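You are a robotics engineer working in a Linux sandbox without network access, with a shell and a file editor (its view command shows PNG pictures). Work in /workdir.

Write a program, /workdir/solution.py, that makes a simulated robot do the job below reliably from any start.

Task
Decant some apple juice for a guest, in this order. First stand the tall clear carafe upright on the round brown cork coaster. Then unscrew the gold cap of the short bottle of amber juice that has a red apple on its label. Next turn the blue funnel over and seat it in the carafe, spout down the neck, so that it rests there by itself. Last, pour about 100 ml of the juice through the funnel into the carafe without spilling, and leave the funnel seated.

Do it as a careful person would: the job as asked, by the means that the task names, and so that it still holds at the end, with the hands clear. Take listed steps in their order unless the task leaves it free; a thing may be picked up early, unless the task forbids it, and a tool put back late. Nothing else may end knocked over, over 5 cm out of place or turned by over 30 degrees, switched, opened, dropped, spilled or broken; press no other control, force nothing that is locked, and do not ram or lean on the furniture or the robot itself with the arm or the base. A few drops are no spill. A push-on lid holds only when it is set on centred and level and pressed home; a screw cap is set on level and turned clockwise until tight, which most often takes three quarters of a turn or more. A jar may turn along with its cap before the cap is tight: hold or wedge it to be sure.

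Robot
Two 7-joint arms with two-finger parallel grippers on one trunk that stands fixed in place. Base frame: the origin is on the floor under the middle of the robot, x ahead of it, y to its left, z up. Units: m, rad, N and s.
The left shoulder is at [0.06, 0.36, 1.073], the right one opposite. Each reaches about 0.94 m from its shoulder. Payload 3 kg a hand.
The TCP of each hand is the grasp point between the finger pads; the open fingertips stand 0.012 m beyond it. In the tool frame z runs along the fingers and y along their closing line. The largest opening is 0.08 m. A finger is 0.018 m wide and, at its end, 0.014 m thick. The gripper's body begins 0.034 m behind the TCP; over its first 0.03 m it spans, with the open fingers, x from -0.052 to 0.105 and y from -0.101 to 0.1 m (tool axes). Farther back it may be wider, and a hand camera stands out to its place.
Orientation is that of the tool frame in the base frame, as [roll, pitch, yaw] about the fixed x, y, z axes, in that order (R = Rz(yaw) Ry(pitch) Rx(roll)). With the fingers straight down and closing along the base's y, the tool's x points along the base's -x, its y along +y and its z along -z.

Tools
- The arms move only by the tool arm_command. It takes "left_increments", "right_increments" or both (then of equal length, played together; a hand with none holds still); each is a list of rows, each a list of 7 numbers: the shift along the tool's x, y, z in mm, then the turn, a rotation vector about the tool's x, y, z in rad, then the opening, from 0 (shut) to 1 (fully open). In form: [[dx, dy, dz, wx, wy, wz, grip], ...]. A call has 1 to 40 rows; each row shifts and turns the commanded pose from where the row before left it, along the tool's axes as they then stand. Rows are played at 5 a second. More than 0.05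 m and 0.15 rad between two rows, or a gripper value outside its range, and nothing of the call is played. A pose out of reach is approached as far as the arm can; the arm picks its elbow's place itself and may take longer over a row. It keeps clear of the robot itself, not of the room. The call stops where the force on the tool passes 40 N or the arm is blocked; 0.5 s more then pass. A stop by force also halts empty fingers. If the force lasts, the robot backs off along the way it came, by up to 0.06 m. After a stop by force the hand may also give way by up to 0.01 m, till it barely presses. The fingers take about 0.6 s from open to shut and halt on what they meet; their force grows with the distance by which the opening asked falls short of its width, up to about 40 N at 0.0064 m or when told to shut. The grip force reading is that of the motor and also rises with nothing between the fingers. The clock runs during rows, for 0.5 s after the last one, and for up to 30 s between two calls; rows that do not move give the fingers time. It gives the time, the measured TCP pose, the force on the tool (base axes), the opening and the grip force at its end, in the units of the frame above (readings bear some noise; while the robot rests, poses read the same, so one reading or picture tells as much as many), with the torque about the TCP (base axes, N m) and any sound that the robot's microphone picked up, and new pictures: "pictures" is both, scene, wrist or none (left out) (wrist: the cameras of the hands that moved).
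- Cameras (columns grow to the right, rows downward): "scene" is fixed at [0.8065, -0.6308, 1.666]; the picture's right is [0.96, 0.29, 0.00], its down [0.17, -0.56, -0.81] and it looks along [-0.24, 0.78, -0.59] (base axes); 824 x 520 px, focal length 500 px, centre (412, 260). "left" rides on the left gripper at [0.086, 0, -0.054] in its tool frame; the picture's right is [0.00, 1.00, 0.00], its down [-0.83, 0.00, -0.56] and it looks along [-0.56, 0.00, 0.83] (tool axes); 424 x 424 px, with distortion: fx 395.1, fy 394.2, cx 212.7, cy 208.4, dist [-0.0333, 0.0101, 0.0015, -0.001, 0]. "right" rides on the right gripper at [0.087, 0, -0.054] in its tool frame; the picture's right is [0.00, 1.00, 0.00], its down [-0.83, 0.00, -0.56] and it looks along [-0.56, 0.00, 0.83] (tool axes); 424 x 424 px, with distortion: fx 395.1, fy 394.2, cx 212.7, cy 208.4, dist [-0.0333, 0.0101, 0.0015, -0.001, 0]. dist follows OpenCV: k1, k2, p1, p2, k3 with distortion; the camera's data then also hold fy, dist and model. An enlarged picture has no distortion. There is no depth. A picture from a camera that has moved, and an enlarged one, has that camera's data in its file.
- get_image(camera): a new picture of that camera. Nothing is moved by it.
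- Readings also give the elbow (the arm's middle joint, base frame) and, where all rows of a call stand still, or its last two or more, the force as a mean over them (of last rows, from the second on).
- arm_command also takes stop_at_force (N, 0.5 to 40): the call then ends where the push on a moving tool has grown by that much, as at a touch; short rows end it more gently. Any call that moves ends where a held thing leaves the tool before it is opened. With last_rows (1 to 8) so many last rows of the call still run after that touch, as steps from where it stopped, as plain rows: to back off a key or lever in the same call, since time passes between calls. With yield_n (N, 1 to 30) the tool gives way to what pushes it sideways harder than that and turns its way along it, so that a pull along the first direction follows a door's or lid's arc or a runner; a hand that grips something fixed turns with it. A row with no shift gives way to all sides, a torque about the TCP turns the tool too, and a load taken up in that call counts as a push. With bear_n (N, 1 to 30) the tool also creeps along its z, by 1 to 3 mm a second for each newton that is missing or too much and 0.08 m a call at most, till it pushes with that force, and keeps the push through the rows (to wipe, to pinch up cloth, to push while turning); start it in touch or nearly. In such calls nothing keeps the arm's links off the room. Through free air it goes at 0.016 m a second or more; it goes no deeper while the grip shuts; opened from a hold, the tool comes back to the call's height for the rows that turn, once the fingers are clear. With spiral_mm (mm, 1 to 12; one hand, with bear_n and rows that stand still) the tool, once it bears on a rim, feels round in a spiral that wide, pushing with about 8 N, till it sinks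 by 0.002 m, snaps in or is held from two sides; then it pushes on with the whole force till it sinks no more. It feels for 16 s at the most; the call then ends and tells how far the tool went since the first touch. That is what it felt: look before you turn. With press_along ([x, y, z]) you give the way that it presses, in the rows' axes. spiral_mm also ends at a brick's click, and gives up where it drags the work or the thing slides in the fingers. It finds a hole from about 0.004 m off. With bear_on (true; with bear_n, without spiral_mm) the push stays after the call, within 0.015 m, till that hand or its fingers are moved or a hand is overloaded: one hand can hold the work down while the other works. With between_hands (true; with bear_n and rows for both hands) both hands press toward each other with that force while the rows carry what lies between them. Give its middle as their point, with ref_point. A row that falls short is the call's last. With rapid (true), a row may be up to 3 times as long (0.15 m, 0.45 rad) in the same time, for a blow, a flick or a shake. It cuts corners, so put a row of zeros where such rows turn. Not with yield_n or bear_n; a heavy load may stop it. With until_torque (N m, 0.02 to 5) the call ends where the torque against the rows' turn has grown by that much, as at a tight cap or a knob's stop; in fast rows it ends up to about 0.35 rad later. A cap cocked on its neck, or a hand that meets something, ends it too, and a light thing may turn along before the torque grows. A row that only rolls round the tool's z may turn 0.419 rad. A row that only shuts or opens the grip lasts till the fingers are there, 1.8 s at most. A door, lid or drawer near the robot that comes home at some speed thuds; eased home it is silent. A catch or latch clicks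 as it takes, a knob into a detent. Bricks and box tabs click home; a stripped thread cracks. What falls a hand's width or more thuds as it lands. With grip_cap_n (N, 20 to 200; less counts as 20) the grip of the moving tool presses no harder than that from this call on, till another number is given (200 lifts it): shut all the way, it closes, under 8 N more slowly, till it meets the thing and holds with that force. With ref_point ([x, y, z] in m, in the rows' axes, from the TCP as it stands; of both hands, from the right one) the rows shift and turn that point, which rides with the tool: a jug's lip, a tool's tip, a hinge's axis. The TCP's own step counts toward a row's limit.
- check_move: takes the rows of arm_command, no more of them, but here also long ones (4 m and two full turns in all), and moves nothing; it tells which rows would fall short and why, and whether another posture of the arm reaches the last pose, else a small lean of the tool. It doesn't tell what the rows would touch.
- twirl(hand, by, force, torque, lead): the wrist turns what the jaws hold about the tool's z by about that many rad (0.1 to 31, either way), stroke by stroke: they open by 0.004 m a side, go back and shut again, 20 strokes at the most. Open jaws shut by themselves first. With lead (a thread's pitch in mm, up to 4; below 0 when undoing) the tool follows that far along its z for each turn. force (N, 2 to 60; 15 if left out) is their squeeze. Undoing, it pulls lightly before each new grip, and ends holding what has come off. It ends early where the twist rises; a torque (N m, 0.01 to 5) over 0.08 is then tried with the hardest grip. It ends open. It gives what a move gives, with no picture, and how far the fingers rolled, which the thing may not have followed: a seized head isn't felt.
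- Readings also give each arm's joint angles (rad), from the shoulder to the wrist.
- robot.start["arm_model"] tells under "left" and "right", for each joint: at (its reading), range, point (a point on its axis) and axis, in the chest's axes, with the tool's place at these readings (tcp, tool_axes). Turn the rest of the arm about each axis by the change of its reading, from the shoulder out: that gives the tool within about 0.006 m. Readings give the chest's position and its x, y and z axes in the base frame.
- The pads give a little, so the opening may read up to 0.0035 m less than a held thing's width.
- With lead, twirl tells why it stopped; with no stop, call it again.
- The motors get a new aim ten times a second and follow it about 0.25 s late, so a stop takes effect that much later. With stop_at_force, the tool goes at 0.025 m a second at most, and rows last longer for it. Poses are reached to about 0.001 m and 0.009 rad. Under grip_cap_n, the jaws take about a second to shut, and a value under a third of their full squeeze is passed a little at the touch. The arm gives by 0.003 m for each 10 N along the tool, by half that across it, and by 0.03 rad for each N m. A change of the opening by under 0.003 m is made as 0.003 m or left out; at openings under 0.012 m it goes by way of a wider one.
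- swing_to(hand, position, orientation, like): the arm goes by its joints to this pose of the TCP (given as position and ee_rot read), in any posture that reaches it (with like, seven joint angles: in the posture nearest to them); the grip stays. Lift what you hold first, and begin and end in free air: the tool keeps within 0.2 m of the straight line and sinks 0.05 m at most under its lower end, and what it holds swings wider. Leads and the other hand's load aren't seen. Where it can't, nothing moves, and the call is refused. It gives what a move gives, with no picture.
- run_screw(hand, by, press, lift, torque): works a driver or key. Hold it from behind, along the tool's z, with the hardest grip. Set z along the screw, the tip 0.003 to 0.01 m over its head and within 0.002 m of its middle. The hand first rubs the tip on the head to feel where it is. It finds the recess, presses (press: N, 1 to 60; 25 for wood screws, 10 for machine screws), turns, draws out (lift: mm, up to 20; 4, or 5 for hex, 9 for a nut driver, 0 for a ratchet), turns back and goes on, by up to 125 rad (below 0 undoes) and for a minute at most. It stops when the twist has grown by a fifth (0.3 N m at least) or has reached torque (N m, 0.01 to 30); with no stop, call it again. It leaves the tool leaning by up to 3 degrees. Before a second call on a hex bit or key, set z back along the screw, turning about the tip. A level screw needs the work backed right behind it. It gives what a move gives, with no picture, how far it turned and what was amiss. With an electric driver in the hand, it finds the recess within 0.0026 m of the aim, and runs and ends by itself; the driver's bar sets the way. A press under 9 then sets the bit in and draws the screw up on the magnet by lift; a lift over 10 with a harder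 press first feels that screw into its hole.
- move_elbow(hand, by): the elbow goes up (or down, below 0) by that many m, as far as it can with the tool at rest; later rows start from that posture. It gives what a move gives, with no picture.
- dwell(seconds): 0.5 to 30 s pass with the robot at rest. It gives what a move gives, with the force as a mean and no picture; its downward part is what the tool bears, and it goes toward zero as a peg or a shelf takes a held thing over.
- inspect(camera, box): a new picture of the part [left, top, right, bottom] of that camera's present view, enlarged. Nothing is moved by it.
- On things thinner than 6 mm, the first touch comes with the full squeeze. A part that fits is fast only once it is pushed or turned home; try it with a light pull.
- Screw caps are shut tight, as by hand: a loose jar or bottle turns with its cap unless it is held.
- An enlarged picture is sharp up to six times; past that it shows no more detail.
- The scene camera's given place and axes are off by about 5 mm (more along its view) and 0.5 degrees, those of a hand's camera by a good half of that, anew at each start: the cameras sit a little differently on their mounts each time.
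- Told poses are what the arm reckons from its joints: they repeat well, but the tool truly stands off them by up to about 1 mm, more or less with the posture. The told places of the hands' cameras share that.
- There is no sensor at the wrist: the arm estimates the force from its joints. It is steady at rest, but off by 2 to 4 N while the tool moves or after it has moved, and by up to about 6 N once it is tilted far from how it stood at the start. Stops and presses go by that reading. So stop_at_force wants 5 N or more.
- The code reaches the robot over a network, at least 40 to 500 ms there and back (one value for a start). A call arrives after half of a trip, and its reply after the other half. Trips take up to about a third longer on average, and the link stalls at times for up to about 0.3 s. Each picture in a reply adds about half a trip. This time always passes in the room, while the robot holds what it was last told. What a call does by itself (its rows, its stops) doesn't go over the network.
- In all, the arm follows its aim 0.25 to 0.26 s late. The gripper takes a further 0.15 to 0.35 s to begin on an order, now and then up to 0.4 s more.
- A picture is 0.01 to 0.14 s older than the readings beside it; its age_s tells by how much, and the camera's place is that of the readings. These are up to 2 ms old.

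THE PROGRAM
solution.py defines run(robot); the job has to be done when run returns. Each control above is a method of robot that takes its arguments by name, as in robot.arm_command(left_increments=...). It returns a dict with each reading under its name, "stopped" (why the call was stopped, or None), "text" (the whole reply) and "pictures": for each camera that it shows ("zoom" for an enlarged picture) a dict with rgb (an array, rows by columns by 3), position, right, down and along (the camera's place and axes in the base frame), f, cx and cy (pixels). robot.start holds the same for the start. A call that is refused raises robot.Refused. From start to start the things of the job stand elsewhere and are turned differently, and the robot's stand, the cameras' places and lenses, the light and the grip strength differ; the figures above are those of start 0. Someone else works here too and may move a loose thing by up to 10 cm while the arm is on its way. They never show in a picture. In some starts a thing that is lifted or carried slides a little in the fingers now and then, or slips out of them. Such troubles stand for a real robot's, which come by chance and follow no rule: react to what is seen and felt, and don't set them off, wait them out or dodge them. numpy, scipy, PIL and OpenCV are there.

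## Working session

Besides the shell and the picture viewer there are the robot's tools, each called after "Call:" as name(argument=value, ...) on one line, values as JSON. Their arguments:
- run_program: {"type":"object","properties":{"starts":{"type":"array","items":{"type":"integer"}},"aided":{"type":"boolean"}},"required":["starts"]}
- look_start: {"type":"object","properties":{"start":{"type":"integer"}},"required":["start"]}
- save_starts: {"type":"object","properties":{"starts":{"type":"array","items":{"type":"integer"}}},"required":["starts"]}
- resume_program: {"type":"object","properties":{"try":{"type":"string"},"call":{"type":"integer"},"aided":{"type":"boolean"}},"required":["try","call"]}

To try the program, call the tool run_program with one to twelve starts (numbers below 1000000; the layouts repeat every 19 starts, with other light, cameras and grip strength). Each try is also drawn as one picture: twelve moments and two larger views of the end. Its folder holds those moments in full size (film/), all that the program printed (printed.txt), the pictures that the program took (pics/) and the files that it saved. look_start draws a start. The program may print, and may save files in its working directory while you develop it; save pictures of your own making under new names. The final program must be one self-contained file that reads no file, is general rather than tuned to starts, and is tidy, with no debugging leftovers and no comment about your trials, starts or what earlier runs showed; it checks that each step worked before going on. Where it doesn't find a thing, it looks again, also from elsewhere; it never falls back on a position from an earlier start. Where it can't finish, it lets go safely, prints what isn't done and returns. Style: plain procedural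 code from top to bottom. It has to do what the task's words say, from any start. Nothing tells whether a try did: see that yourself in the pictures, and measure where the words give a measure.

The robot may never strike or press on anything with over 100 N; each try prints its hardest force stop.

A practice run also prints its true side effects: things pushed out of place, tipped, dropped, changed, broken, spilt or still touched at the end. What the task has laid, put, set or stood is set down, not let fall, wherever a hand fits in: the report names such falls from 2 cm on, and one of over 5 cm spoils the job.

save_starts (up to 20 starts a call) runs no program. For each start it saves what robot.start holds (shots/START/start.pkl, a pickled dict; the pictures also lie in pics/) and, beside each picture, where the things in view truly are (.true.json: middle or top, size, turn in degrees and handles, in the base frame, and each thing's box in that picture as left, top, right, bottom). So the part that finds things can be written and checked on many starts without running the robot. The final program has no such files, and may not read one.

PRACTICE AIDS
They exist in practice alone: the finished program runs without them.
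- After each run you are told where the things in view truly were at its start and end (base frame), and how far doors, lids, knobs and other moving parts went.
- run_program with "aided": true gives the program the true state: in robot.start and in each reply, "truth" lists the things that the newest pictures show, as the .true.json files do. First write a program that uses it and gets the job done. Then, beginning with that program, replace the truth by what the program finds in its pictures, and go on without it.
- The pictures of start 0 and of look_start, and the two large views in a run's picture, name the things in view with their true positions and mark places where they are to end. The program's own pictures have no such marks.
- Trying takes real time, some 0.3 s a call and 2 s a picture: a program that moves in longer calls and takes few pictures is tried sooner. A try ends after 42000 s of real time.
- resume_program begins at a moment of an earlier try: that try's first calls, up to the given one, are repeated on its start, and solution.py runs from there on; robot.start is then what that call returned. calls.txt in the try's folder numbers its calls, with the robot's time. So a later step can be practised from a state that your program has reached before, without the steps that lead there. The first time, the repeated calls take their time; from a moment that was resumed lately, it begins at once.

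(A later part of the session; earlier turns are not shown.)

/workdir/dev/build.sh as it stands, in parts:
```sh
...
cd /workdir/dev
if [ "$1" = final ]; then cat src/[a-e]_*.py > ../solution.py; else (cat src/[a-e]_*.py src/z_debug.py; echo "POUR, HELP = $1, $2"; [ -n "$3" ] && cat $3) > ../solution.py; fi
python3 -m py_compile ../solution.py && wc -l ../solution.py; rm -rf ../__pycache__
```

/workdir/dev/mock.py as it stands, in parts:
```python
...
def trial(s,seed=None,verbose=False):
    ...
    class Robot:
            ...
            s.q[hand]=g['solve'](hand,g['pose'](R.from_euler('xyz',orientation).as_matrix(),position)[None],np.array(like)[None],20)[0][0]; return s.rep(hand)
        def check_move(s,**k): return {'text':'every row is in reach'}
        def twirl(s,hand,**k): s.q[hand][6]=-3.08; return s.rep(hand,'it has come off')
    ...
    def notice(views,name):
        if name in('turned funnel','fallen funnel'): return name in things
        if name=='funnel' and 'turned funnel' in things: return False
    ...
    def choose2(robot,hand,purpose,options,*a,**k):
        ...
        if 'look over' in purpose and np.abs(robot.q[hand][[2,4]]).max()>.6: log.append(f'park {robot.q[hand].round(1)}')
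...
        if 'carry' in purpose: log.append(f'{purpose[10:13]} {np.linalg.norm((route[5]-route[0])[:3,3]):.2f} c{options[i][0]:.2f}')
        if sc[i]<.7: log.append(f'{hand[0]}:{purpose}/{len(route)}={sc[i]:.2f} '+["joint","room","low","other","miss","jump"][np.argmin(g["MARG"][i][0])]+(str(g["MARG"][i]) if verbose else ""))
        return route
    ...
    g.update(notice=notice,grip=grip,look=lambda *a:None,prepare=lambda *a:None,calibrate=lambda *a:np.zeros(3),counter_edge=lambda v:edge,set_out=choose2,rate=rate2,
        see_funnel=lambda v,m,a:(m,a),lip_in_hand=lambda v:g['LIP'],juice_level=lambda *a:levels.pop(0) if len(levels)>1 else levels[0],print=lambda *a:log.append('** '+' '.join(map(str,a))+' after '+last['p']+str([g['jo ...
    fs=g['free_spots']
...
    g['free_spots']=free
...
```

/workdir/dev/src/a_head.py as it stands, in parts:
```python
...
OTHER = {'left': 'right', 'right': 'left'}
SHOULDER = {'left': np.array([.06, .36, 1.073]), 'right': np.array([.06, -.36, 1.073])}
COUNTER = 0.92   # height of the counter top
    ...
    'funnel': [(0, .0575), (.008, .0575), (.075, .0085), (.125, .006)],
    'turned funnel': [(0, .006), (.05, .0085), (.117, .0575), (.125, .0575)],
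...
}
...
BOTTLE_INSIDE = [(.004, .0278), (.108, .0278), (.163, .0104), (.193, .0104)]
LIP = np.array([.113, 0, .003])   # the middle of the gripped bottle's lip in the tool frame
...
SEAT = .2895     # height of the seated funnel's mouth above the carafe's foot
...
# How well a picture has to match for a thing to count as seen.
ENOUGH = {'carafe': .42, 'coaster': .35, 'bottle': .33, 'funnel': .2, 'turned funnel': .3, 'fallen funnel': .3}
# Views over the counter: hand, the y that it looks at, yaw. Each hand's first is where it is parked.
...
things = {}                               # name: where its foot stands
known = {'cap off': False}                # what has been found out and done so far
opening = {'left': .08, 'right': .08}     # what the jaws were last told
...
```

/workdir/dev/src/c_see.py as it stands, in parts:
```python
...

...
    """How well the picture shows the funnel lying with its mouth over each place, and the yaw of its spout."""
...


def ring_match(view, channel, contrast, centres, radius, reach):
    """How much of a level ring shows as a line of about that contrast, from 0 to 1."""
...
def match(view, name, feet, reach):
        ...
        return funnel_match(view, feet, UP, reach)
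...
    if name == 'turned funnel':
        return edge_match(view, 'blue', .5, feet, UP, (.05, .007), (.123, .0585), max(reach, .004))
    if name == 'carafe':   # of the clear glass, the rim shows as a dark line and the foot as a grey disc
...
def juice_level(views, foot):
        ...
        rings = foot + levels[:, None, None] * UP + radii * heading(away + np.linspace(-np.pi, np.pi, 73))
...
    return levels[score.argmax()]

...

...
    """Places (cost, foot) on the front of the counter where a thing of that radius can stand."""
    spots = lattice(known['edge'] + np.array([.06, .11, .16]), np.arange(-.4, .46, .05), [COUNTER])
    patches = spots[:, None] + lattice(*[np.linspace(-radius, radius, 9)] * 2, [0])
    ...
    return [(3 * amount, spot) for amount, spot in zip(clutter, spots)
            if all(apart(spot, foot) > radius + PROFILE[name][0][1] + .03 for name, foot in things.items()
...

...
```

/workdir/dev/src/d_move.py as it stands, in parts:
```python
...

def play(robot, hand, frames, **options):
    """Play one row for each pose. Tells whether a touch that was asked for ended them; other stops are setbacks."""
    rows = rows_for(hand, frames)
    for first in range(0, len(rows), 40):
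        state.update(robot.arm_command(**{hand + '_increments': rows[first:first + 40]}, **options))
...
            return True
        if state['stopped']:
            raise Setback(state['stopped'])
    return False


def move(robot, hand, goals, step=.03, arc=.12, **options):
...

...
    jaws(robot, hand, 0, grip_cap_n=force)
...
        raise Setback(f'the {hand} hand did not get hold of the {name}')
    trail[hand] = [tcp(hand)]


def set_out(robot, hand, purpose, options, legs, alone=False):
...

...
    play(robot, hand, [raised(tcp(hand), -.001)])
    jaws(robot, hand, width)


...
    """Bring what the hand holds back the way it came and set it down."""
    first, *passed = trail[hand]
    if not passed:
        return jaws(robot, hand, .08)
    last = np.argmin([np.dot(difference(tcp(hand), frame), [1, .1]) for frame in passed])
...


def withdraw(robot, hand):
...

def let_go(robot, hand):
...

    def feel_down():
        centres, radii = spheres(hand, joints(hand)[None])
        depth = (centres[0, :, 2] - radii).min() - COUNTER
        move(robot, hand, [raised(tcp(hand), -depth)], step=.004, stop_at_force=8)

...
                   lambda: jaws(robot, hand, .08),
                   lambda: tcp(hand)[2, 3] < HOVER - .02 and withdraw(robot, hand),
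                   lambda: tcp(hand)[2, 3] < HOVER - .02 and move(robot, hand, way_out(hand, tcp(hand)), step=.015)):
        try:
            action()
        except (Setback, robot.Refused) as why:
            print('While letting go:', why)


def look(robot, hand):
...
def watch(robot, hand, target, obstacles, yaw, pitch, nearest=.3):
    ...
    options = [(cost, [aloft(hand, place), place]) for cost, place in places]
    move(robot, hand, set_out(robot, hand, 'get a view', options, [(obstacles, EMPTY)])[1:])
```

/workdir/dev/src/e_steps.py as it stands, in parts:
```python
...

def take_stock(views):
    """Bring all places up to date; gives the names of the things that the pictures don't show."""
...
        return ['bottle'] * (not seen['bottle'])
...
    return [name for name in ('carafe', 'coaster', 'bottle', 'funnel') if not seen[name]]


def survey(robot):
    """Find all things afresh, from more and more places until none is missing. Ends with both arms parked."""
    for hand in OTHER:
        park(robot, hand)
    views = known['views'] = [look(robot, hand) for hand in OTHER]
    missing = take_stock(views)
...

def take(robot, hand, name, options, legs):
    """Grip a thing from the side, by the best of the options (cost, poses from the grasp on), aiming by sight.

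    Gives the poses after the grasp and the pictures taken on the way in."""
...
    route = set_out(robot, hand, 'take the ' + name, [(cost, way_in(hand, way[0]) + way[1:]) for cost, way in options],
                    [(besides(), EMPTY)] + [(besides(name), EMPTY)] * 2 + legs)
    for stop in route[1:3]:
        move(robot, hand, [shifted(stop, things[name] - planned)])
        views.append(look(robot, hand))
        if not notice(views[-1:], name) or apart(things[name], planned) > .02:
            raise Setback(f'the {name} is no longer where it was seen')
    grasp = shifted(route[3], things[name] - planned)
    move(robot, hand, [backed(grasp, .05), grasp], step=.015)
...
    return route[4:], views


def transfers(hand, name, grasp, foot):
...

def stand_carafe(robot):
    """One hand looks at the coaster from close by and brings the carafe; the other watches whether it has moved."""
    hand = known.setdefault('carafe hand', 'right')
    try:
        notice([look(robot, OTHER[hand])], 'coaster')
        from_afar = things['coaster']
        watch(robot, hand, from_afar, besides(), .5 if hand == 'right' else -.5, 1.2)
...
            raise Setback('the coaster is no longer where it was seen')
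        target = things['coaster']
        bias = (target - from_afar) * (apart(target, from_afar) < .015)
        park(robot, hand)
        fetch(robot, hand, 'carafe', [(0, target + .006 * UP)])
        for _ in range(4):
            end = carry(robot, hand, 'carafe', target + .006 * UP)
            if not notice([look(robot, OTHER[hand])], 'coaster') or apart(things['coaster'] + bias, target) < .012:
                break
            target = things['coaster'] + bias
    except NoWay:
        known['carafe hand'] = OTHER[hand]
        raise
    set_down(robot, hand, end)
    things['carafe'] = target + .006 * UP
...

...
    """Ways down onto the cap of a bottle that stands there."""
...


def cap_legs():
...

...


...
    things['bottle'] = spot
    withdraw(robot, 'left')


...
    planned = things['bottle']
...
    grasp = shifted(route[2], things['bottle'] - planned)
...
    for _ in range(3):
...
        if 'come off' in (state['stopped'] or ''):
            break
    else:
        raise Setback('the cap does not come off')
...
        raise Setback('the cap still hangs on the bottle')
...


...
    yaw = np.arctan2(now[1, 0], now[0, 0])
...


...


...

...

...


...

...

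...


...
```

View /workdir/dev/m.png

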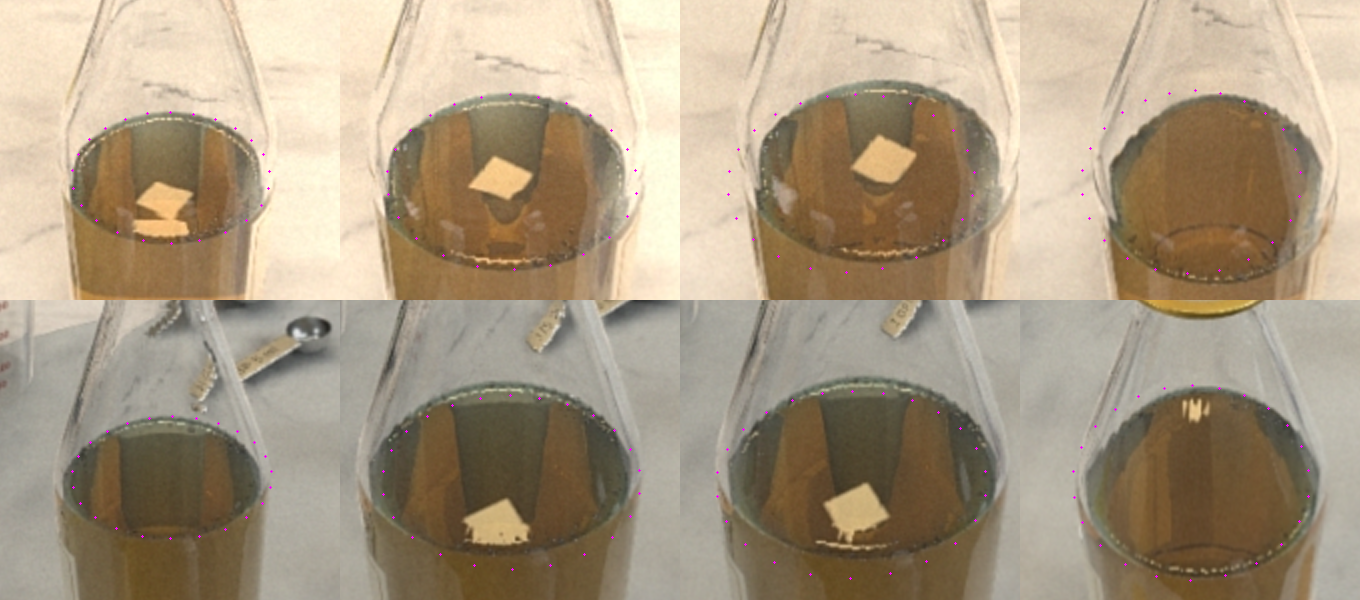

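```bash
cd /workdir/dev && cp -r src src_v1 && python3 - <<'E'
from ed import *
# ---- head
sub('a_head.py',"""    'turned funnel': [(0, .006), (.05, .0085), (.117, .0575), (.125, .0575)],
""","""    'turned funnel': [(0, .006), (.05, .0085), (.117, .0575), (.125, .0575)],
    'fallen funnel': [(0, .115), (.02, .115), (.11, .05)],
""",
"""# Where each is gripped from the side: height, and the width that the jaws then read.
GRIP = {'carafe': (.197, .055), 'bottle': (.08, .059), 'funnel': (.095, .016)}""",
"""# Where each is gripped from the side: height, the width that the jaws then read, and their greatest force.
GRIP = {'carafe': (.197, .055, 200), 'bottle': (.08, .058, 200), 'funnel': (.095, .016, 20)}""",
"LIP = np.array([.113, 0, .003])   # the middle of the gripped bottle's lip in the tool frame",
"LIP = np.array([.113, 0, .003])   # the middle of the gripped bottle's lip in the tool frame\nLYING_MOUTH, LYING_DIP = .0555, .42   # the fallen funnel: the height of its mouth's middle, and how its axis dips",
"'turned funnel': .3}","'turned funnel': .3, 'fallen funnel': .3}")
# ---- seeing
sub('c_see.py',"""        inside, _, outside, _ = across(view, 'dark', rings, .001)
        score = score + np.nansum(np.tanh((inside - outside)[:, 24:48] / .3), 1)
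""","""        for reach in (.001, .003):
            inside, _, outside, _ = across(view, 'dark', rings, reach)
            score = score + np.nansum(np.tanh((inside - outside)[:, 24:48] / .4), 1)
""",
"def ring_match(","""def fallen_match(view, feet, reach):
    \"\"\"How well the picture shows the funnel lying with its mouth over each place, and the yaw of its spout.\"\"\"
    yaws, scores = np.radians(np.arange(0, 360, 4)), np.zeros((len(feet), 90))
    mouths = feet + LYING_MOUTH * UP
    for i in np.flatnonzero(sample(view, 'blue', project(view, mouths)) > .45):
        axes = np.cos(LYING_DIP) * heading(yaws) - np.sin(LYING_DIP) * UP
        scores[i] = funnel_match(view, np.tile(mouths[i], (len(yaws), 1)), axes, reach)
    return scores.max(1), yaws[scores.argmax(1)]


def ring_match(""",
"""    if name == 'turned funnel':
""","""    if name == 'fallen funnel':
        return fallen_match(view, feet, reach)[0]
    if name == 'turned funnel':
""","np.arange(-.4, .36, .05)","np.arange(-.4, .46, .05)")
# ---- moving
redef('d_move.py','play','''
def play(robot, hand, frames, **options):
    """Play one row for each pose. Tells whether a touch that was asked for ended them; other stops are setbacks."""
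    rows = rows_for(hand, frames)
    for first in range(0, len(rows), 40):
        state.update(robot.arm_command(**{hand + '_increments': rows[first:first + 40]}, **options))
        if state['stopped'] and 'as much as was asked' in state['stopped']:
            return True
        if state['stopped']:
            raise Setback(state['stopped'])
    return False
''')
redef('d_move.py','grip','''
def grip(robot, hand, name, width, force):
    jaws(robot, hand, 0, grip_cap_n=force)
    if abs(state[hand + '_grip_width'] - width) > .005:
        raise Setback(f'the {hand} hand did not get hold of the {name}')
    trail[hand] = [tcp(hand)]
''')
redef('d_move.py','set_down','''
def set_down(robot, hand, goal, width=.08, leeway=.035):
    """Lower what the hand holds until it bears on its support, feeling for that from so high up, and open."""
    if tcp(hand)[2, 3] > goal[2, 3] + leeway:
        move(robot, hand, [raised(goal, leeway)], step=.02)
    move(robot, hand, [raised(goal, -.008)], step=.0025, stop_at_force=10)
    play(robot, hand, [raised(tcp(hand), -.001)])
    jaws(robot, hand, width)
''')
redef('d_move.py','put_back','''
def put_back(robot, hand, **options):
    """Bring what the hand holds back the way it came and set it down."""
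    first, *passed = trail[hand]
    if not passed:
        return jaws(robot, hand, .08)
    last = np.argmin([np.dot(difference(tcp(hand), frame), [1, .1]) for frame in passed])
    move(robot, hand, [above(frame, first[2, 3] + LIFT) for frame in passed[last::-1]], step=.02)
    set_down(robot, hand, first, **options)
''')
redef('d_move.py','let_go','''
def let_go(robot, hand):
    """After a setback: put down whatever the hand still holds, open it and take it up."""
    def holding():
        return not opening[hand] and state[hand + '_grip_width'] > .0015

    def feel_down():
        centres, radii = spheres(hand, joints(hand)[None])
        depth = (centres[0, :, 2] - radii).min() - COUNTER
        move(robot, hand, [raised(tcp(hand), -depth)], step=.004, stop_at_force=8)

    for action in (lambda: holding() and state.update(robot.dwell(seconds=.8)),
                   lambda: holding() and trail[hand] and put_back(robot, hand, leeway=1),
                   lambda: holding() and feel_down(),
                   lambda: jaws(robot, hand, .08),
                   lambda: tcp(hand)[2, 3] < HOVER - .02 and withdraw(robot, hand),
                   lambda: tcp(hand)[2, 3] < HOVER - .02 and move(robot, hand, way_out(hand, tcp(hand)), step=.015)):
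        try:
            action()
        except (Setback, robot.Refused) as why:
            print('While letting go:', why)
''')
sub('d_move.py',"""looking about along that yaw and pitch; gives the picture.\"\"\"""","""looking about along that yaw and pitch.\"\"\"""","""[(obstacles, EMPTY)])[1:])
    return look(robot, hand)""","""[(obstacles, EMPTY)])[1:])""")
# ---- steps
redef('e_steps.py','take_stock','''
def take_stock(views):
    """Bring all places up to date; gives the names of the things that the pictures don't show."""
    funnels = ['funnel', 'turned funnel', 'fallen funnel']
    seen = {name: notice(views, name) for name in ['coaster', 'bottle'] + funnels}
    *others, funnel = sorted(funnels, key=seen.get)
    for name in others:
        things.pop(name, None)
    if seen[funnel] and funnel == 'turned funnel':
        things['carafe'] = things[funnel] - (SEAT - .125) * UP
        return ['bottle'] * (not seen['bottle'])
    seen['carafe'], seen['funnel'] = notice(views, 'carafe'), seen[funnel]
    return [name for name in ('carafe', 'coaster', 'bottle', 'funnel') if not seen[name]]
''')
sub('e_steps.py',"grip(robot, hand, name, GRIP[name][1] - .005, GRIP[name][1] + .005)","grip(robot, hand, name, *GRIP[name][1:])")
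redef('e_steps.py','close_in','')
redef('e_steps.py','take','''
def take(robot, hand, name, options, legs):
    """Grip a thing from the side, by the best of the options (cost, poses from the grasp on), aiming by sight.

    Gives the poses after the grasp and the pictures taken on the way in."""
    planned, views, opening[hand] = things[name], [], .08
    route = set_out(robot, hand, 'take the ' + name, [(cost, way_in(hand, way[0]) + way[1:]) for cost, way in options],
                    [(besides(), EMPTY)] + [(besides(name), EMPTY)] * 2 + legs)
    for stop in route[1:3]:
        move(robot, hand, [shifted(stop, things[name] - planned)])
        views.append(look(robot, hand))
        if not notice(views[-1:], name) or apart(things[name], planned) > .02:
            raise Setback(f'the {name} is no longer where it was seen')
    grasp = shifted(route[3], things[name] - planned)
    move(robot, hand, [backed(grasp, .05), grasp], step=.015)
    grip(robot, hand, name, *GRIP[name][1:])
    return route[4:], views
''')
sub('e_steps.py',"""        if not notice([watch(robot, hand, from_afar, besides(), .5 if hand == 'right' else -.5, 1.2)], 'coaster'):""",
"""        watch(robot, hand, from_afar, besides(), .5 if hand == 'right' else -.5, 1.2)
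        if not notice([look(robot, hand)], 'coaster'):""")
redef('e_steps.py','cap_grasps','''
def cap_grasps(hand, foot):
    """Ways down onto the cap of a bottle that stands there."""
    grasps = [aim(foot + .191 * UP, yaw, np.pi / 2) for yaw in np.radians(np.arange(0, 360, 45))]
    homeward = .07 * unit((SHOULDER[hand] - foot) * [1, 1, 0])
    return [[aloft(hand, shifted(grasp, homeward)), raised(grasp, .06), grasp] for grasp in grasps]
''')
redef('e_steps.py','hold_bottle','''
def cap_places():
    """Places (cost, foot, hand) where that hand can turn the cap while the other holds the bottle, the best first."""
    here, places = things.pop('bottle'), []
    spots = [(0, here)] + [(cost + .15 + apart(spot, here), spot) for cost, spot in free_spots(.04) if spot[1] > -.22]
    for hand, holder in OTHER.items():
        turning, _ = rate(hand, [way for _, foot in spots for way in cap_grasps(hand, foot)], cap_legs(), alone=True)
        holding, _ = rate(holder, [way_in(holder, side_grasp('bottle', foot, yaw)) for _, foot in spots for yaw in YAWS[2:-2]],
                          [(besides(), EMPTY)] * 3, alone=True)
        ease = np.minimum(turning.reshape(len(spots), -1).max(1), holding.reshape(len(spots), -1).max(1))
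        places += [(cost - min(score, .8), foot, hand) for (cost, foot), score in zip(spots, ease) if score > .3]
    things['bottle'] = here
    return sorted(places, key=lambda place: place[0])


def shift_bottle(robot, places):
    """Stand the bottle at one of the places (cost, foot)."""
    spot = fetch(robot, 'left', 'bottle', places)
    set_down(robot, 'left', carry(robot, 'left', 'bottle', spot))
    things['bottle'] = spot
    withdraw(robot, 'left')
''')
redef('e_steps.py','unscrew_cap','''
def unscrew_cap(robot, hand):
    planned = things['bottle']
    route = set_out(robot, hand, 'reach the cap', [(0, way) for way in cap_grasps(hand, planned)], cap_legs(), alone=True)
    opening[hand] = .056
    move(robot, hand, route[1:2])
    if not notice([look(robot, hand)], 'bottle') or apart(things['bottle'], planned) > .015:
        raise Setback('the cap is not where the other hand holds the bottle')
    grasp = shifted(route[2], things['bottle'] - planned)
    move(robot, hand, [raised(grasp, .03), grasp], step=.012)
    wrist = joints(hand)[6]
    for _ in range(3):
        state.update(robot.twirl(hand=hand, by=-6.3, force=40, lead=-3))
        if 'come off' in (state['stopped'] or ''):
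            break
    else:
        raise Setback('the cap does not come off')
    opening[hand], known['cap off'] = 0, True
    if move(robot, hand, [raised(tcp(hand), .025)], step=.005, stop_at_force=12):
        known['cap off'] = False
        raise Setback('the cap still hangs on the bottle')
    tools, _, directions = chain(hand, joints(hand)[None])
    unwind = np.clip(wrist - joints(hand)[6], -.6, .6) * np.sign(directions[0, 6] @ tools[0, :3, 2])
    move(robot, hand, [raised(tcp(hand), .02) @ pose(turn(unwind * UP), 0)])
''')
redef('e_steps.py','lay_cap_down','''
def lay_cap_down(robot, hand):
    now, options = tcp(hand), []
    yaw = np.arctan2(now[1, 0], now[0, 0])
    spots = [(cost + sum(max(0, .18 - apart(spot, foot)) for foot in things.values())
              + .3 * apart(spot, now[:3, 3]) - spot[0], spot) for cost, spot in free_spots(.025)
             if apart(spot, SHOULDER[hand]) < .7]
    for cost, spot in sorted(spots, key=lambda place: place[0])[:14]:
        for turned, height in lattice((-1, 0, 1), (now[2, 3], COUNTER + .33)):
            end = aim(spot + (.015 + LIFT) * UP, yaw + turned, np.pi / 2)
            options.append((cost + .03 * abs(turned) + height, [now, above(now, height), above(end, height), end]))
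    route = set_out(robot, hand, 'lay the cap down', options, [(besides('bottle'), EMPTY)] + [(besides(), EMPTY)] * 2)
    move(robot, hand, route[1:])
    set_down(robot, hand, raised(route[-1], -LIFT), .056)
    things['cap'] = np.array([*route[-1][:2, 3], COUNTER])
    withdraw(robot, hand)
''')
redef('e_steps.py','uncap_bottle','''
def uncap_bottle(robot):
    """One hand holds the bottle on the counter and the other turns; first the bottle is brought where both reach it."""
    places = cap_places()
    if not places or places[0][1] is not things['bottle']:
        return shift_bottle(robot, [(cost, foot) for cost, foot, _ in places[:6] if foot is not things['bottle']])
    hand = places[0][2]
    take(robot, OTHER[hand], 'bottle', [(0, [side_grasp('bottle', things['bottle'], yaw)]) for yaw in YAWS], [])
    unscrew_cap(robot, hand)
    lay_cap_down(robot, hand)
    jaws(robot, OTHER[hand], .08)
    withdraw(robot, OTHER[hand])
''')
sub('e_steps.py',"""    move(robot, 'right', way[:4], step=.02, arc=.1)
    return way[3][:3, 3] + .003 * way[3][:3, 2] + .095 * UP
""","""    mouth = way[3][:3, 3] + .003 * way[3][:3, 2] + .095 * UP
    watch(robot, 'left', mouth, {**rest, 'turned funnel': mouth - .125 * UP}, -.9, .75)
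    move(robot, 'right', way[:4], step=.025, arc=.14)
    return mouth
""",
"""    view = watch(robot, 'left', mouth, {**besides(), 'turned funnel': mouth - .125 * UP}, -.9, .75)
    mouth, axis = see_funnel(view, mouth, -UP)
    options = []
    for _, way in rim_options(mouth, axis, tab_direction(view, mouth, axis)):
        in_hand = np.linalg.inv(way[-1]) @ pose(turn(np.cross(-UP, axis)), mouth)
        options += [(cost, way + onward[1:]) for cost, onward in seat_options(way[-1], in_hand)]
    near, _ = rate('left', [way[:3] for _, way in options], [(besides(), EMPTY)] * 2)
    options = [(cost - score, way) for (cost, way), score in zip(options, near) if score > .2]
""","""    view, options = look(robot, 'left'), []
    mouth, axis = see_funnel(view, mouth, -UP)
    ways = rim_grasps(mouth, axis, tab_direction(view, mouth, axis))
    for way, score in zip(ways, rate('left', ways, [(besides(), EMPTY)] * 2)[0]):
        if score > .2:
            in_hand = np.linalg.inv(way[-1]) @ pose(turn(np.cross(-UP, axis)), mouth)
            options += [(cost - score, way + onward[1:]) for cost, onward in seat_options(way[-1], in_hand, YAWS[::2])]
""",
"grip(robot, 'left', 'funnel', .001, .008, force=20)","grip(robot, 'left', 'funnel', .006, 20)",
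"def rim_options(mouth","def rim_grasps(mouth","Options (cost, poses) to pinch the upturned","Ways to pinch the upturned",
"return [(0, [aloft('left', backed(grasp, .07)), backed(grasp, .07), grasp]) for grasp in grasps]","return [[aloft('left', backed(grasp, .07)), backed(grasp, .07), grasp] for grasp in grasps]",
"for _, way in rim_options(mouth)]","for way in rim_grasps(mouth)]",
"def seat_options(start, in_hand):","def seat_options(start, in_hand, yaws=YAWS):",
"""    for yaw in YAWS:
        seated =""","""    for yaw in yaws:
        seated =""",
"""        view, funnel = watch(robot, 'right', things['carafe'] + .3 * UP, obstacles, 1.2, .7), tcp('left') @ in_hand
""","""        watch(robot, 'right', things['carafe'] + .3 * UP, obstacles, 1.2, .7)
        view, funnel = look(robot, 'right'), tcp('left') @ in_hand
""",
"""    view = watch(robot, 'right', things['turned funnel'] + .2 * UP, besides(), 1.05, .5, .42)
    if not notice([view], 'turned funnel'):""","""    watch(robot, 'right', things['turned funnel'] + .2 * UP, besides(), 1.05, .6, .42)
    if not notice([look(robot, 'right')], 'turned funnel'):""",
"move(robot, 'left', way[:3], step=.015, arc=.08)","move(robot, 'left', way[:3], step=.02)",
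"for tilt in (0, .5, .96)], step=.015, arc=.08)","for tilt in (0, .5, .96)], step=.02, arc=.1)")
redef('e_steps.py','seat_funnel','''
def spout_grasp(view):
    """The grasp from above on the spout of the fallen funnel that the picture shows."""
    if not notice([view], 'fallen funnel'):
        raise Setback('the fallen funnel is no longer where it was seen')
    foot = things['fallen funnel']
    tool = aim(foot + LYING_MOUTH * UP, fallen_match(view, foot[None], .001)[1][0], np.pi / 2 + LYING_DIP)
    return backed(shifted(tool, GRIP['funnel'][0] * tool[:3, 0]), .003)


def right_funnel(robot):
    """Pick the fallen funnel up by its spout and stand it on its mouth again."""
    foot = things['fallen funnel']
    hand = min(OTHER, key=lambda hand: apart(foot, SHOULDER[hand]) + chance.uniform(0, .05))
    watch(robot, hand, foot, besides(), np.arctan2(*(foot - SHOULDER[hand])[1::-1]), 1.1)
    grasp, rest, options = spout_grasp(look(robot, hand)), besides('fallen funnel'), []
    lying = np.arctan2(*grasp[1::-1, 0])
    spots = [(cost + apart(spot, foot) + 2 * max(0, spot[1]) + 2 * max(0, .2 - apart(spot, things['carafe'])) - spot[0], spot)
             for cost, spot in free_spots(.06, 'fallen funnel')]
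    for cost, spot in sorted(spots, key=lambda place: place[0])[:8]:
        for yaw, lap, height in lattice(YAWS[::2], (0, 2 * np.pi), (.14, .4)):
            end, over = side_grasp('funnel', spot, yaw), above(grasp, COUNTER + height)
            swung = [aim(over[:3, 3] + share * (spot + height * UP - over[:3, 3]), lying + share * (yaw + lap - lying), np.pi / 2)
                     for share in (.33, .67, 1)]
            options.append((cost + height, [aloft(hand, backed(grasp, .1)), backed(grasp, .1), grasp, over, *swung,
                                            raised(end, .045), end] + way_out(hand, end)))
    route = set_out(robot, hand, 'pick the funnel up', options,
                    [(besides(), EMPTY), (rest, EMPTY)] + [(rest, load_of('funnel'))] * 6 + [(rest, EMPTY)] * 2)
    opening[hand] = .05
    move(robot, hand, route[1:2])
    move(robot, hand, route[2:3], step=.005, stop_at_force=10)
    grip(robot, hand, 'funnel', *GRIP['funnel'][1:])
    things.pop('fallen funnel')
    move(robot, hand, route[3:8], step=.025, arc=.14)
    set_down(robot, hand, route[8])
    withdraw(robot, hand)


def seat_funnel(robot):
    if 'fallen funnel' in things:
        return right_funnel(robot)
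    insert_funnel(robot, hand_funnel_over(robot, turn_funnel(robot)))
''')
sub('c_see.py',"def free_spots(radius):","def free_spots(radius, leaving=None):","for name, foot in things.items())]","for name, foot in things.items()\n                   if name != leaving)]")
redef('e_steps.py','lip_in_hand','''
def lip_in_hand(view):
    """Where the held bottle's lip is in the left tool's frame, going by its gold collar; it may have slid."""
    if abs(state['left_grip_width'] - GRIP['bottle'][1]) > .003:
        raise Setback('the bottle has slid too far in the hand')
    tool, lips = tcp('left'), LIP + lattice(np.arange(-.04, .01, .0007), [0], np.arange(-.02, .02, .0007))
    score = edge_match(view, 'warm', .2, lips @ tool[:3, :3].T + tool[:3, 3], UP, (-.024, .0165), (-.019, .0165), .002)
    return lips[score.argmax()] if score.max() > .45 else LIP
''')
sub('z_debug.py',"if extra or state['stopped'] or","if frames and (extra or state['stopped']) or","'turned funnel': 'funnel'}","'turned funnel': 'funnel', 'fallen funnel': 'funnel'}",
"for tilt in (0, .5, .96)], step=.015, arc=.08)","for tilt in (0, .5, .96)], step=.02, arc=.1)",", neck_match(view, (tcp('left') @ [*r, 1])[None, :3])); return r","); return r",
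"r['right_grip_width']","r[k['hand'] + '_grip_width']")
sub('/workdir/dev/rec.py',"'turned funnel': 'funnel'}","'turned funnel': 'funnel', 'fallen funnel': 'funnel'}")
sub('/workdir/dev/mock.py',"if name=='turned funnel': return","if name in('turned funnel','fallen funnel'): return","def free(r): g['known']['views']=[]; return [(0,p) for _,p in fs(r)]","def free(*r): g['known']['views']=[]; return [(0,p) for _,p in fs(*r)]",
"        if 'carry' in purpose","        if 'reach the cap' in purpose: log.append(f'{hand} turns at {route[2][:2,3].round(2)}')\n        if 'lay the' in purpose: log.append(f'cap {route[2][:3,3].round(2)}')\n        if 'take over' in purpose: log.append(f'over {route[2][:3,3].round(2)}')\n        if 'carry' in purpose")
E
bash mall.sh
```

```text
0 None 24s car 0.14 c0.04 | bot 0.10 c0.07 | left turns at [0.7 0.3] | cap [0.74 0.45 1.16] | r:draw back/3=0.68 joint | !swing left gap 0.34 other 0.02 | over [ 0.74 -0.08  1.2 ]
1 None 27s r:take the carafe/11=0.26 room | car 0.21 c0.27 | r:carry the carafe/8=0.28 room | bot 0.09 c0.04 | left turns at [ 0.6  -0.05] | cap [0.7  0.25 1.25] | over [ 0.68 -0.09  1.2 ]
2 None 27s car 0.19 c0.05 | bot 0.10 c0.05 | left turns at [0.74 0.25] | cap [0.74 0.45 1.16] | over [ 0.67 -0.07  1.2 ]
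3 None 25s car 0.18 c0.04 | bot 0.16 c0.07 | r:take the bottle/4=0.45 other | left turns at [0.64 0.35] | cap [0.7  0.45 1.16] | !swing left gap 0.31 other -0.02 | over [ 0.69 -0.08  1.2 ]
Traceback (most recent call last):
  File "sol", line 1145, in run
  File "sol", line 873, in uncap_bottle
  File "sol", line 858, in lay_cap_down
  File "/workdir/dev/mock.py", line 47, in choose2
    last['p']=purpose; t0=time.time(); route=choose(robot,hand,purpose,options,*a,**k)
                                             ~~~~~~^^^^^^^^^^^^^^^^^^^^^^^^^^^^^^^^^^^
  File "sol", line 574, in set_out
NoWay: the left arm finds no clear way to lay the cap down

During handling of the above exception, another exception occurred:

Traceback (most recent call last):
  File "/workdir/dev/mock.py", line 77, in <module>
    for s in eval(sys.argv[1]): trial(s,eval(sys.argv[2]) if len(sys.argv)>2 else None,len(sys.argv)>3)
                                ~~~~~^^^^^^^^^^^^^^^^^^^^^^^^^^^^^^^^^^^^^^^^^^^^^^^^^^^^^^^^^^^^^^^^^^
  File "/workdir/dev/mock.py", line 72, in trial
    try: g['run'](Robot())
         ~~~~~~~~^^^^^^^^^
  File "sol", line 1149, in run
  File "/workdir/dev/mock.py", line 69, in let_go
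    f(robot,hand)
    ~^^^^^^^^^^^^
  File "sol", line 628, in let_go
  File "sol", line 621, in <lambda>
AttributeError: 'Robot' object has no attribute 'dwell'
10 None 24s car 0.32 c0.07 | l:take the bottle/11=0.39 joint | bot 0.40 c0.61 | l:carry the bottle/8=0.41 joint | l:draw back/3=0.45 joint | left turns at [0.6 0.1] | cap [0.7  0.45 1.25] | l:draw back/3=0.39 room | over [0.7  0.01 1.2 ] | ** Setback: the left arm finds no clear way to take the bottle after take the bottle[([ 0.1, -0.6, -0.1,  1.6,  0. ,  1.9, -0.4]), ([ 0.4, -
11 None 25s car 0.20 c0.04 | bot 0.02 c0.07 | r:take the bottle/4=0.45 other | left turns at [0.64 0.35] | cap [0.7  0.45 1.16] | !swing left gap 0.31 other -0.02 | over [ 0.69 -0.08  1.2 ]
12 None 19s car 0.20 c0.08 | left turns at [0.56 0.04] | cap [0.7  0.15 1.16] | over [ 0.63 -0.07  1.2 ]
13 None 19s car 0.17 c0.05 | left turns at [0.68 0.19] | cap [0.64 0.4  1.25] | over [ 0.57 -0.15  1.2 ]
14 None 18s car 0.17 c0.04 | left turns at [0.67 0.19] | cap [0.7  0.4  1.16] | over [ 0.63 -0.07  1.2 ]
15 None 29s car 0.18 c0.05 | bot 0.14 c0.06 | left turns at [0.74 0.25] | cap [0.74 0.45 1.16] | over [ 0.67 -0.07  1.2 ]
16 None 17s car 0.19 c0.04 | r:take the bottle/4=0.63 joint | left turns at [0.68 0.28] | cap [0.74 0.45 1.16] | r:draw back/3=0.61 joint | !swing left gap 0.34 other 0.02 | over [ 0.66 -0.08  1.2 ]
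17 None 23s car 0.22 c0.10 | bot 0.29 c0.10 | left turns at [ 0.64 -0.05] | cap [0.64 0.35 1.16] | over [ 0.72 -0.1   1.2 ] | l:take the bottle/11=0.33 joint
18 None 27s car 0.16 c0.04 | bot 0.04 c0.06 | left turns at [0.64 0.35] | cap [0.55 0.45 1.25] | over [ 0.64 -0.16  1.2 ]
```

```bash
cd /workdir/dev && python3 - <<'E'
from ed import *
sub('a_head.py',"known = {'cap off': False}                #","known = {'cap off': False, 'balked': 0}   #")
sub('e_steps.py',"def take(robot","""def either(hand):
    \"\"\"That hand, or the other one if the last attempt found no way.\"\"\"
    return OTHER[hand] if known['balked'] % 2 else hand


def take(robot""",
"""    for hand in OTHER:
        park(robot, hand)
""","""    for hand in sorted(OTHER, key=lambda hand: -abs(tcp(hand)[1, 3] - SHOULDER[hand][1])):
        park(robot, hand)
""",
"""    for cost, spot in sorted(spots, key=lambda place: place[0])[:14]:
        for turned""","""    for cost, spot in spots:
        for turned""",
"    hand = min(OTHER, key=lambda hand: apart(foot, SHOULDER[hand]) + chance.uniform(0, .05))\n","    hand = either('left' if foot[1] > 0 else 'right')\n",
"    places = cap_places()\n","    places = cap_places()[known['balked'] // 2:]\n")
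redef('e_steps.py','stand_carafe','''
def stand_carafe(robot):
    """One hand looks at the coaster from close by and brings the carafe; the other watches whether it has moved."""
    hand = either('right')
    notice([look(robot, OTHER[hand])], 'coaster')
    from_afar = things['coaster']
    watch(robot, hand, from_afar, besides(), .5 * INWARD[hand], 1.2)
    if not notice([look(robot, hand)], 'coaster'):
        raise Setback('the coaster is no longer where it was seen')
    target = things['coaster']
    bias = (target - from_afar) * (apart(target, from_afar) < .015)
    park(robot, hand)
    fetch(robot, hand, 'carafe', [(0, target + .006 * UP)])
    for _ in range(4):
        end = carry(robot, hand, 'carafe', target + .006 * UP)
        if not notice([look(robot, OTHER[hand])], 'coaster') or apart(things['coaster'] + bias, target) < .012:
            break
        target = things['coaster'] + bias
    set_down(robot, hand, end)
    things['carafe'] = target + .006 * UP
    withdraw(robot, hand)
''')
redef('e_steps.py','shift_bottle','''
def shift_bottle(robot, places):
    """Stand the bottle at one of the places (cost, foot)."""
    hand = either('left')
    spot = fetch(robot, hand, 'bottle', places)
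    set_down(robot, hand, carry(robot, hand, 'bottle', spot))
    things['bottle'] = spot
    withdraw(robot, hand)
''')
sub('a_head.py',"SHOULDER = ","INWARD = {'left': -1, 'right': 1}   # the sign of a yaw toward the other arm's side\nSHOULDER = ")
sub('e_steps.py',"The left tool's pose that tips","The tool's pose that tips")
redef('e_steps.py','lip_in_hand','''
def lip_in_hand(view, hand):
    """Where the held bottle's lip is in the tool frame, going by its gold collar; the bottle may have slid."""
    if abs(state[hand + '_grip_width'] - GRIP['bottle'][1]) > .003:
        raise Setback('the bottle has slid too far in the hand')
    tool, lips = tcp(hand), LIP + lattice(np.arange(-.04, .01, .0007), [0], np.arange(-.02, .02, .0007))
    score = edge_match(view, 'warm', .2, lips @ tool[:3, :3].T + tool[:3, 3], UP, (-.024, .0165), (-.019, .0165), .002)
    return lips[score.argmax()] if score.max() > .45 else LIP
''')
redef('e_steps.py','tip_bottle','''
def tip_bottle(robot, hand, tool_at, volume, goal):
    """Tip the bottle over the funnel for long enough that it runs down from volume to goal, and right it."""
    move(robot, hand, [tool_at(tilt) for tilt in (0, .5, .96)], step=.02, arc=.1)
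    brim, full = brim_tilt(volume), brim_tilt(goal - 36)
    tilts = [*np.linspace(.96, brim, 7)[1:], *np.linspace(brim, full, 7)[1:], *[full] * 22, *np.linspace(full, .96, 7)[1:]]
    play(robot, hand, [tool_at(tilt) for tilt in tilts])
''')
redef('e_steps.py','juice_left','''
def juice_left(robot, hand):
    """Draw the open hand back from the bottle and read the ml in it."""
    grasp, views = side_grasp('bottle', things['bottle'], np.arctan2(*tcp(hand)[1::-1, 2])), []
    move(robot, hand, [backed(tcp(hand), .07)], step=.012)
    for height in (.055, .1):
        move(robot, hand, [raised(backed(grasp, .07), height)], step=.015)
        views.append(look(robot, hand))
    notice(views[:1], 'bottle')
    move(robot, hand, way_in(hand, grasp)[:1])
    return juice_volume(juice_level(views, things['bottle']))
''')
redef('e_steps.py','pour_juice','''
def pour_juice(robot):
    """One hand pours; the other one's camera watches the funnel and the bottle's lip."""
    hand = either('left' if things['bottle'][1] > things['carafe'][1] - .1 else 'right')
    watcher = OTHER[hand]
    watch(robot, watcher, things['turned funnel'] + .2 * UP, besides(), 1.05 * INWARD[watcher], .6, .42)
    if not notice([look(robot, watcher)], 'turned funnel'):
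        raise Setback('the funnel is no longer where it was seen')
    mouth = things['turned funnel'] + .125 * UP
    legs = [(besides('bottle'), load_of('bottle'))] * 3 + [(besides('bottle', 'turned funnel'), EMPTY)] * 4
    way, views = take(robot, hand, 'bottle', list(pour_options(mouth)), legs)
    volume = juice_volume(juice_level(views, things['bottle']))
    goal = known.setdefault('to remain', volume - PORTION)
    move(robot, hand, way[:3], step=.02)
    view = look(robot, watcher)
    if not notice([view], 'turned funnel') or apart(things['turned funnel'], mouth) > .01:
        raise Setback('the funnel is no longer where it was seen')
    yaw, side, lip = np.arctan2(*way[2][1::-1, 2]), np.sign(way[4][:3, 0] @ way[2][:3, 1]), lip_in_hand(view, hand)
    tip_bottle(robot, hand, lambda tilt: tipped(mouth, yaw, side, tilt, lip), volume, goal)
    put_back(robot, hand)
    known['to pour'] = juice_left(robot, hand) - goal
''')
sub('e_steps.py',"""            left_to_do()[0][0](robot)
        except (Setback, robot.Refused) as why:
            print('Setback:', why)
            for hand in ('right', 'left'):
""","""            left_to_do()[0][0](robot)
            known['balked'] = 0
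        except (Setback, robot.Refused) as why:
            print('Setback:', why)
            known['balked'] += isinstance(why, NoWay)
            for hand in sorted(OTHER, key=lambda hand: -tcp(hand)[2, 3]):
""","for _ in range(16):","for _ in range(20):")
sub('z_debug.py',"""def tip_bottle(robot, tool_at, volume, goal):
    if POUR: return _tip(robot, tool_at, volume, goal)
    move(robot, 'left', [tool_at(tilt) for tilt in (0, .5, .96)], step=.02, arc=.1); look(robot, 'right')""","""def tip_bottle(robot, hand, tool_at, volume, goal):
    if POUR: return _tip(robot, hand, tool_at, volume, goal)
    move(robot, hand, [tool_at(tilt) for tilt in (0, .5, .96)], step=.02, arc=.1); look(robot, OTHER[hand])""",
"def lip_in_hand(view):","def lip_in_hand(view, hand):","np.linalg.inv(tcp('left'))","np.linalg.inv(tcp(hand))","_lip(view)","_lip(view, hand)")
sub('/workdir/dev/mock.py',"lip_in_hand=lambda v:","lip_in_hand=lambda *v:","        def check_move","        def dwell(s,**k): return {}\n        def check_move",
"if 'reach the cap' in purpose: log.append(f'{hand} turns at {route[2][:2,3].round(2)}')","if 'reach the cap' in purpose: log.append(f'{hand[0]}T{route[2][:2,3].round(2)}')",
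"        if 'lay the' in purpose: log.append(f'cap {route[2][:3,3].round(2)}')\n        if 'take over' in purpose: log.append(f'over {route[2][:3,3].round(2)}')\n","","if sc[i]<.7:","if sc[i]<.5:",
"+str([g['joints'](h).round(1) for h in ('left','right')])","","+' after '+last['p']","")
E
bash mall.sh
```

```text
0 None 24s car 0.14 c0.04 | bot 0.10 c0.07 | lT[0.7 0.3]
1 None 26s r:take the carafe/11=0.26 room | car 0.21 c0.27 | r:carry the carafe/8=0.28 room | bot 0.09 c0.04 | lT[ 0.6  -0.05]
2 None 26s car 0.19 c0.05 | bot 0.10 c0.05 | lT[0.74 0.25]
3 None 27s car 0.18 c0.04 | bot 0.16 c0.07 | r:take the bottle/4=0.45 other | lT[0.64 0.35]
4 None 32s car 0.21 c0.04 | bot 0.06 c0.06 | lT[0.64 0.35] | ** Setback: the left arm finds no clear way to lay the cap down | ** While letting go: the left arm finds no clear way to draw back
5 None 26s car 0.14 c0.04 | bot 0.14 c0.09 | lT[0.6  0.25]
6 None 32s car 0.20 c0.04 | bot 0.16 c0.06 | lT[0.7 0.3]
7 None 32s car 0.19 c0.04 | bot 0.14 c0.06 | lT[0.64 0.25]
8 None 20s car 0.18 c0.05 | lT[0.7  0.13]
9 None 19s car 0.15 c0.06 | lT[0.7  0.24]
10 None 24s car 0.32 c0.07 | l:take the bottle/11=0.39 joint | bot 0.40 c0.61 | l:carry the bottle/8=0.41 joint | l:draw back/3=0.45 joint | lT[0.6 0.1] | l:draw back/3=0.39 room
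11 None 24s car 0.20 c0.04 | bot 0.02 c0.07 | r:take the bottle/4=0.45 other | lT[0.64 0.35]
12 None 18s car 0.20 c0.08 | lT[0.56 0.04]
13 None 19s car 0.17 c0.05 | lT[0.68 0.19]
14 None 20s car 0.17 c0.04 | lT[0.67 0.19]
15 None 32s car 0.18 c0.05 | bot 0.14 c0.06 | lT[0.74 0.25]
16 None 19s car 0.19 c0.04 | lT[0.68 0.28]
17 None 26s car 0.22 c0.10 | bot 0.29 c0.10 | lT[ 0.64 -0.05]
18 None 30s car 0.16 c0.04 | bot 0.04 c0.06 | lT[0.64 0.35]
```

```bash
cd /workdir/dev && cat > t12.py <<'E'
import mock,sys
mock.SRC=mock.SRC.replace("    raise NoWay(f'the {hand} arm finds","    import builtins; builtins.print(purpose,len(options),joints(hand).round(2),tcp(hand)[:3,3].round(3),tcp(OTHER[hand]).round(2),[MARG[k][0] for k in list(MARG)[:6]])\n    raise NoWay(f'the {hand} arm finds").replace("    routes, now = np.array(routes)","    MARG.clear(); routes, now = np.array(routes)")
mock.trial(int(sys.argv[1]),eval(sys.argv[2]))
E
python3 t12.py 4 None
```

```text
lay the cap down 126 [ 0.01  0.07  0.01  1.76 -0.    1.31 -2.48] [0.645 0.35  1.156] [[-0.    0.5   0.87  0.64]
 [-0.   -0.87  0.5   0.35]
 [ 1.   -0.    0.    1.  ]
 [ 0.    0.    0.    1.  ]] [[1.5, 0.63, 1.5, 0.0, 1.5, 1.5], [1.5, 1.38, 1.5, 0.0, 1.5, 1.5], [1.5, 0.21, 1.5, 0.0, 1.5, 1.5], [1.5, 1.03, 1.5, 0.0, 1.5, 1.5], [1.5, 0.0, 1.5, 0.76, 1.5, 1.5], [1.5, 1.5, 1.5, 0.0, 1.5, 1.5]]
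draw back 24 [ 0.01  0.28  0.01  2.07 -0.    0.78 -2.48] [0.645 0.35  0.933] [[-0.    0.5   0.87  0.64]
 [-0.   -0.87  0.5   0.35]
 [ 1.   -0.    0.    1.  ]
 [ 0.    0.    0.    1.  ]] [[1.5, 1.5, 0.0, 0.0, 1.5, 1.5], [1.5, 1.5, 0.0, 0.0, 1.5, 1.5], [1.5, 1.5, 0.0, 0.0, 1.5, 1.5], [1.5, 1.5, 0.0, 0.0, 1.5, 1.5], [1.5, 1.5, 0.0, 0.0, 1.5, 1.5], [1.5, 1.5, 0.0, 0.0, 1.5, 1.5]]
4 None 32s car 0.21 c0.04 | bot 0.06 c0.06 | lT[0.64 0.35] | ** Setback: the left arm finds no clear way to lay the cap down | ** While letting go: the left arm finds no clear way to draw back
```

```bash
cd /workdir/dev && python3 - <<'E'
from ed import *
sub('c_see.py',"np.arange(-.4, .46, .05)","np.arange(-.4, .61, .05)")
sub('e_steps.py',"for cost, spot in free_spots(.04) if spot[1] > -.22]","for cost, spot in free_spots(.04)\n                           if -.22 < spot[1] < .42]",
"""    lay_cap_down(robot, hand)
    jaws(robot, OTHER[hand], .08)
    withdraw(robot, OTHER[hand])
""","""    try:
        lay_cap_down(robot, hand)
    except NoWay:
        move(robot, hand, [aloft(hand, shifted(tcp(hand), [-.05, -.25 * INWARD[hand], 0]))])
    jaws(robot, OTHER[hand], .08)
    withdraw(robot, OTHER[hand])
    if not opening[hand]:   # the holding arm was in the way
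        park(robot, OTHER[hand])
        lay_cap_down(robot, hand)
""")
E
python3 t12.py 4 None; for k in 1 2; do bash mall.sh $k | grep -E "\*\*|!|FAIL|Error" ; done
```

```text
4 None 30s car 0.21 c0.04 | bot 0.06 c0.06 | lT[0.64 0.35]
5 1 22s [coaster->[0.56 0.12]] | car 0.20 c0.04 | ** Setback: the left arm finds no clear way to take the bottle | ** Setback: the right arm finds no clear way to take the bottle | ** Setback: the left arm finds no clear way to take the bottle | FAILED
```

```bash
cd /workdir/dev && ./build.sh 1 0
```

```text
1254 ../solution.py
```

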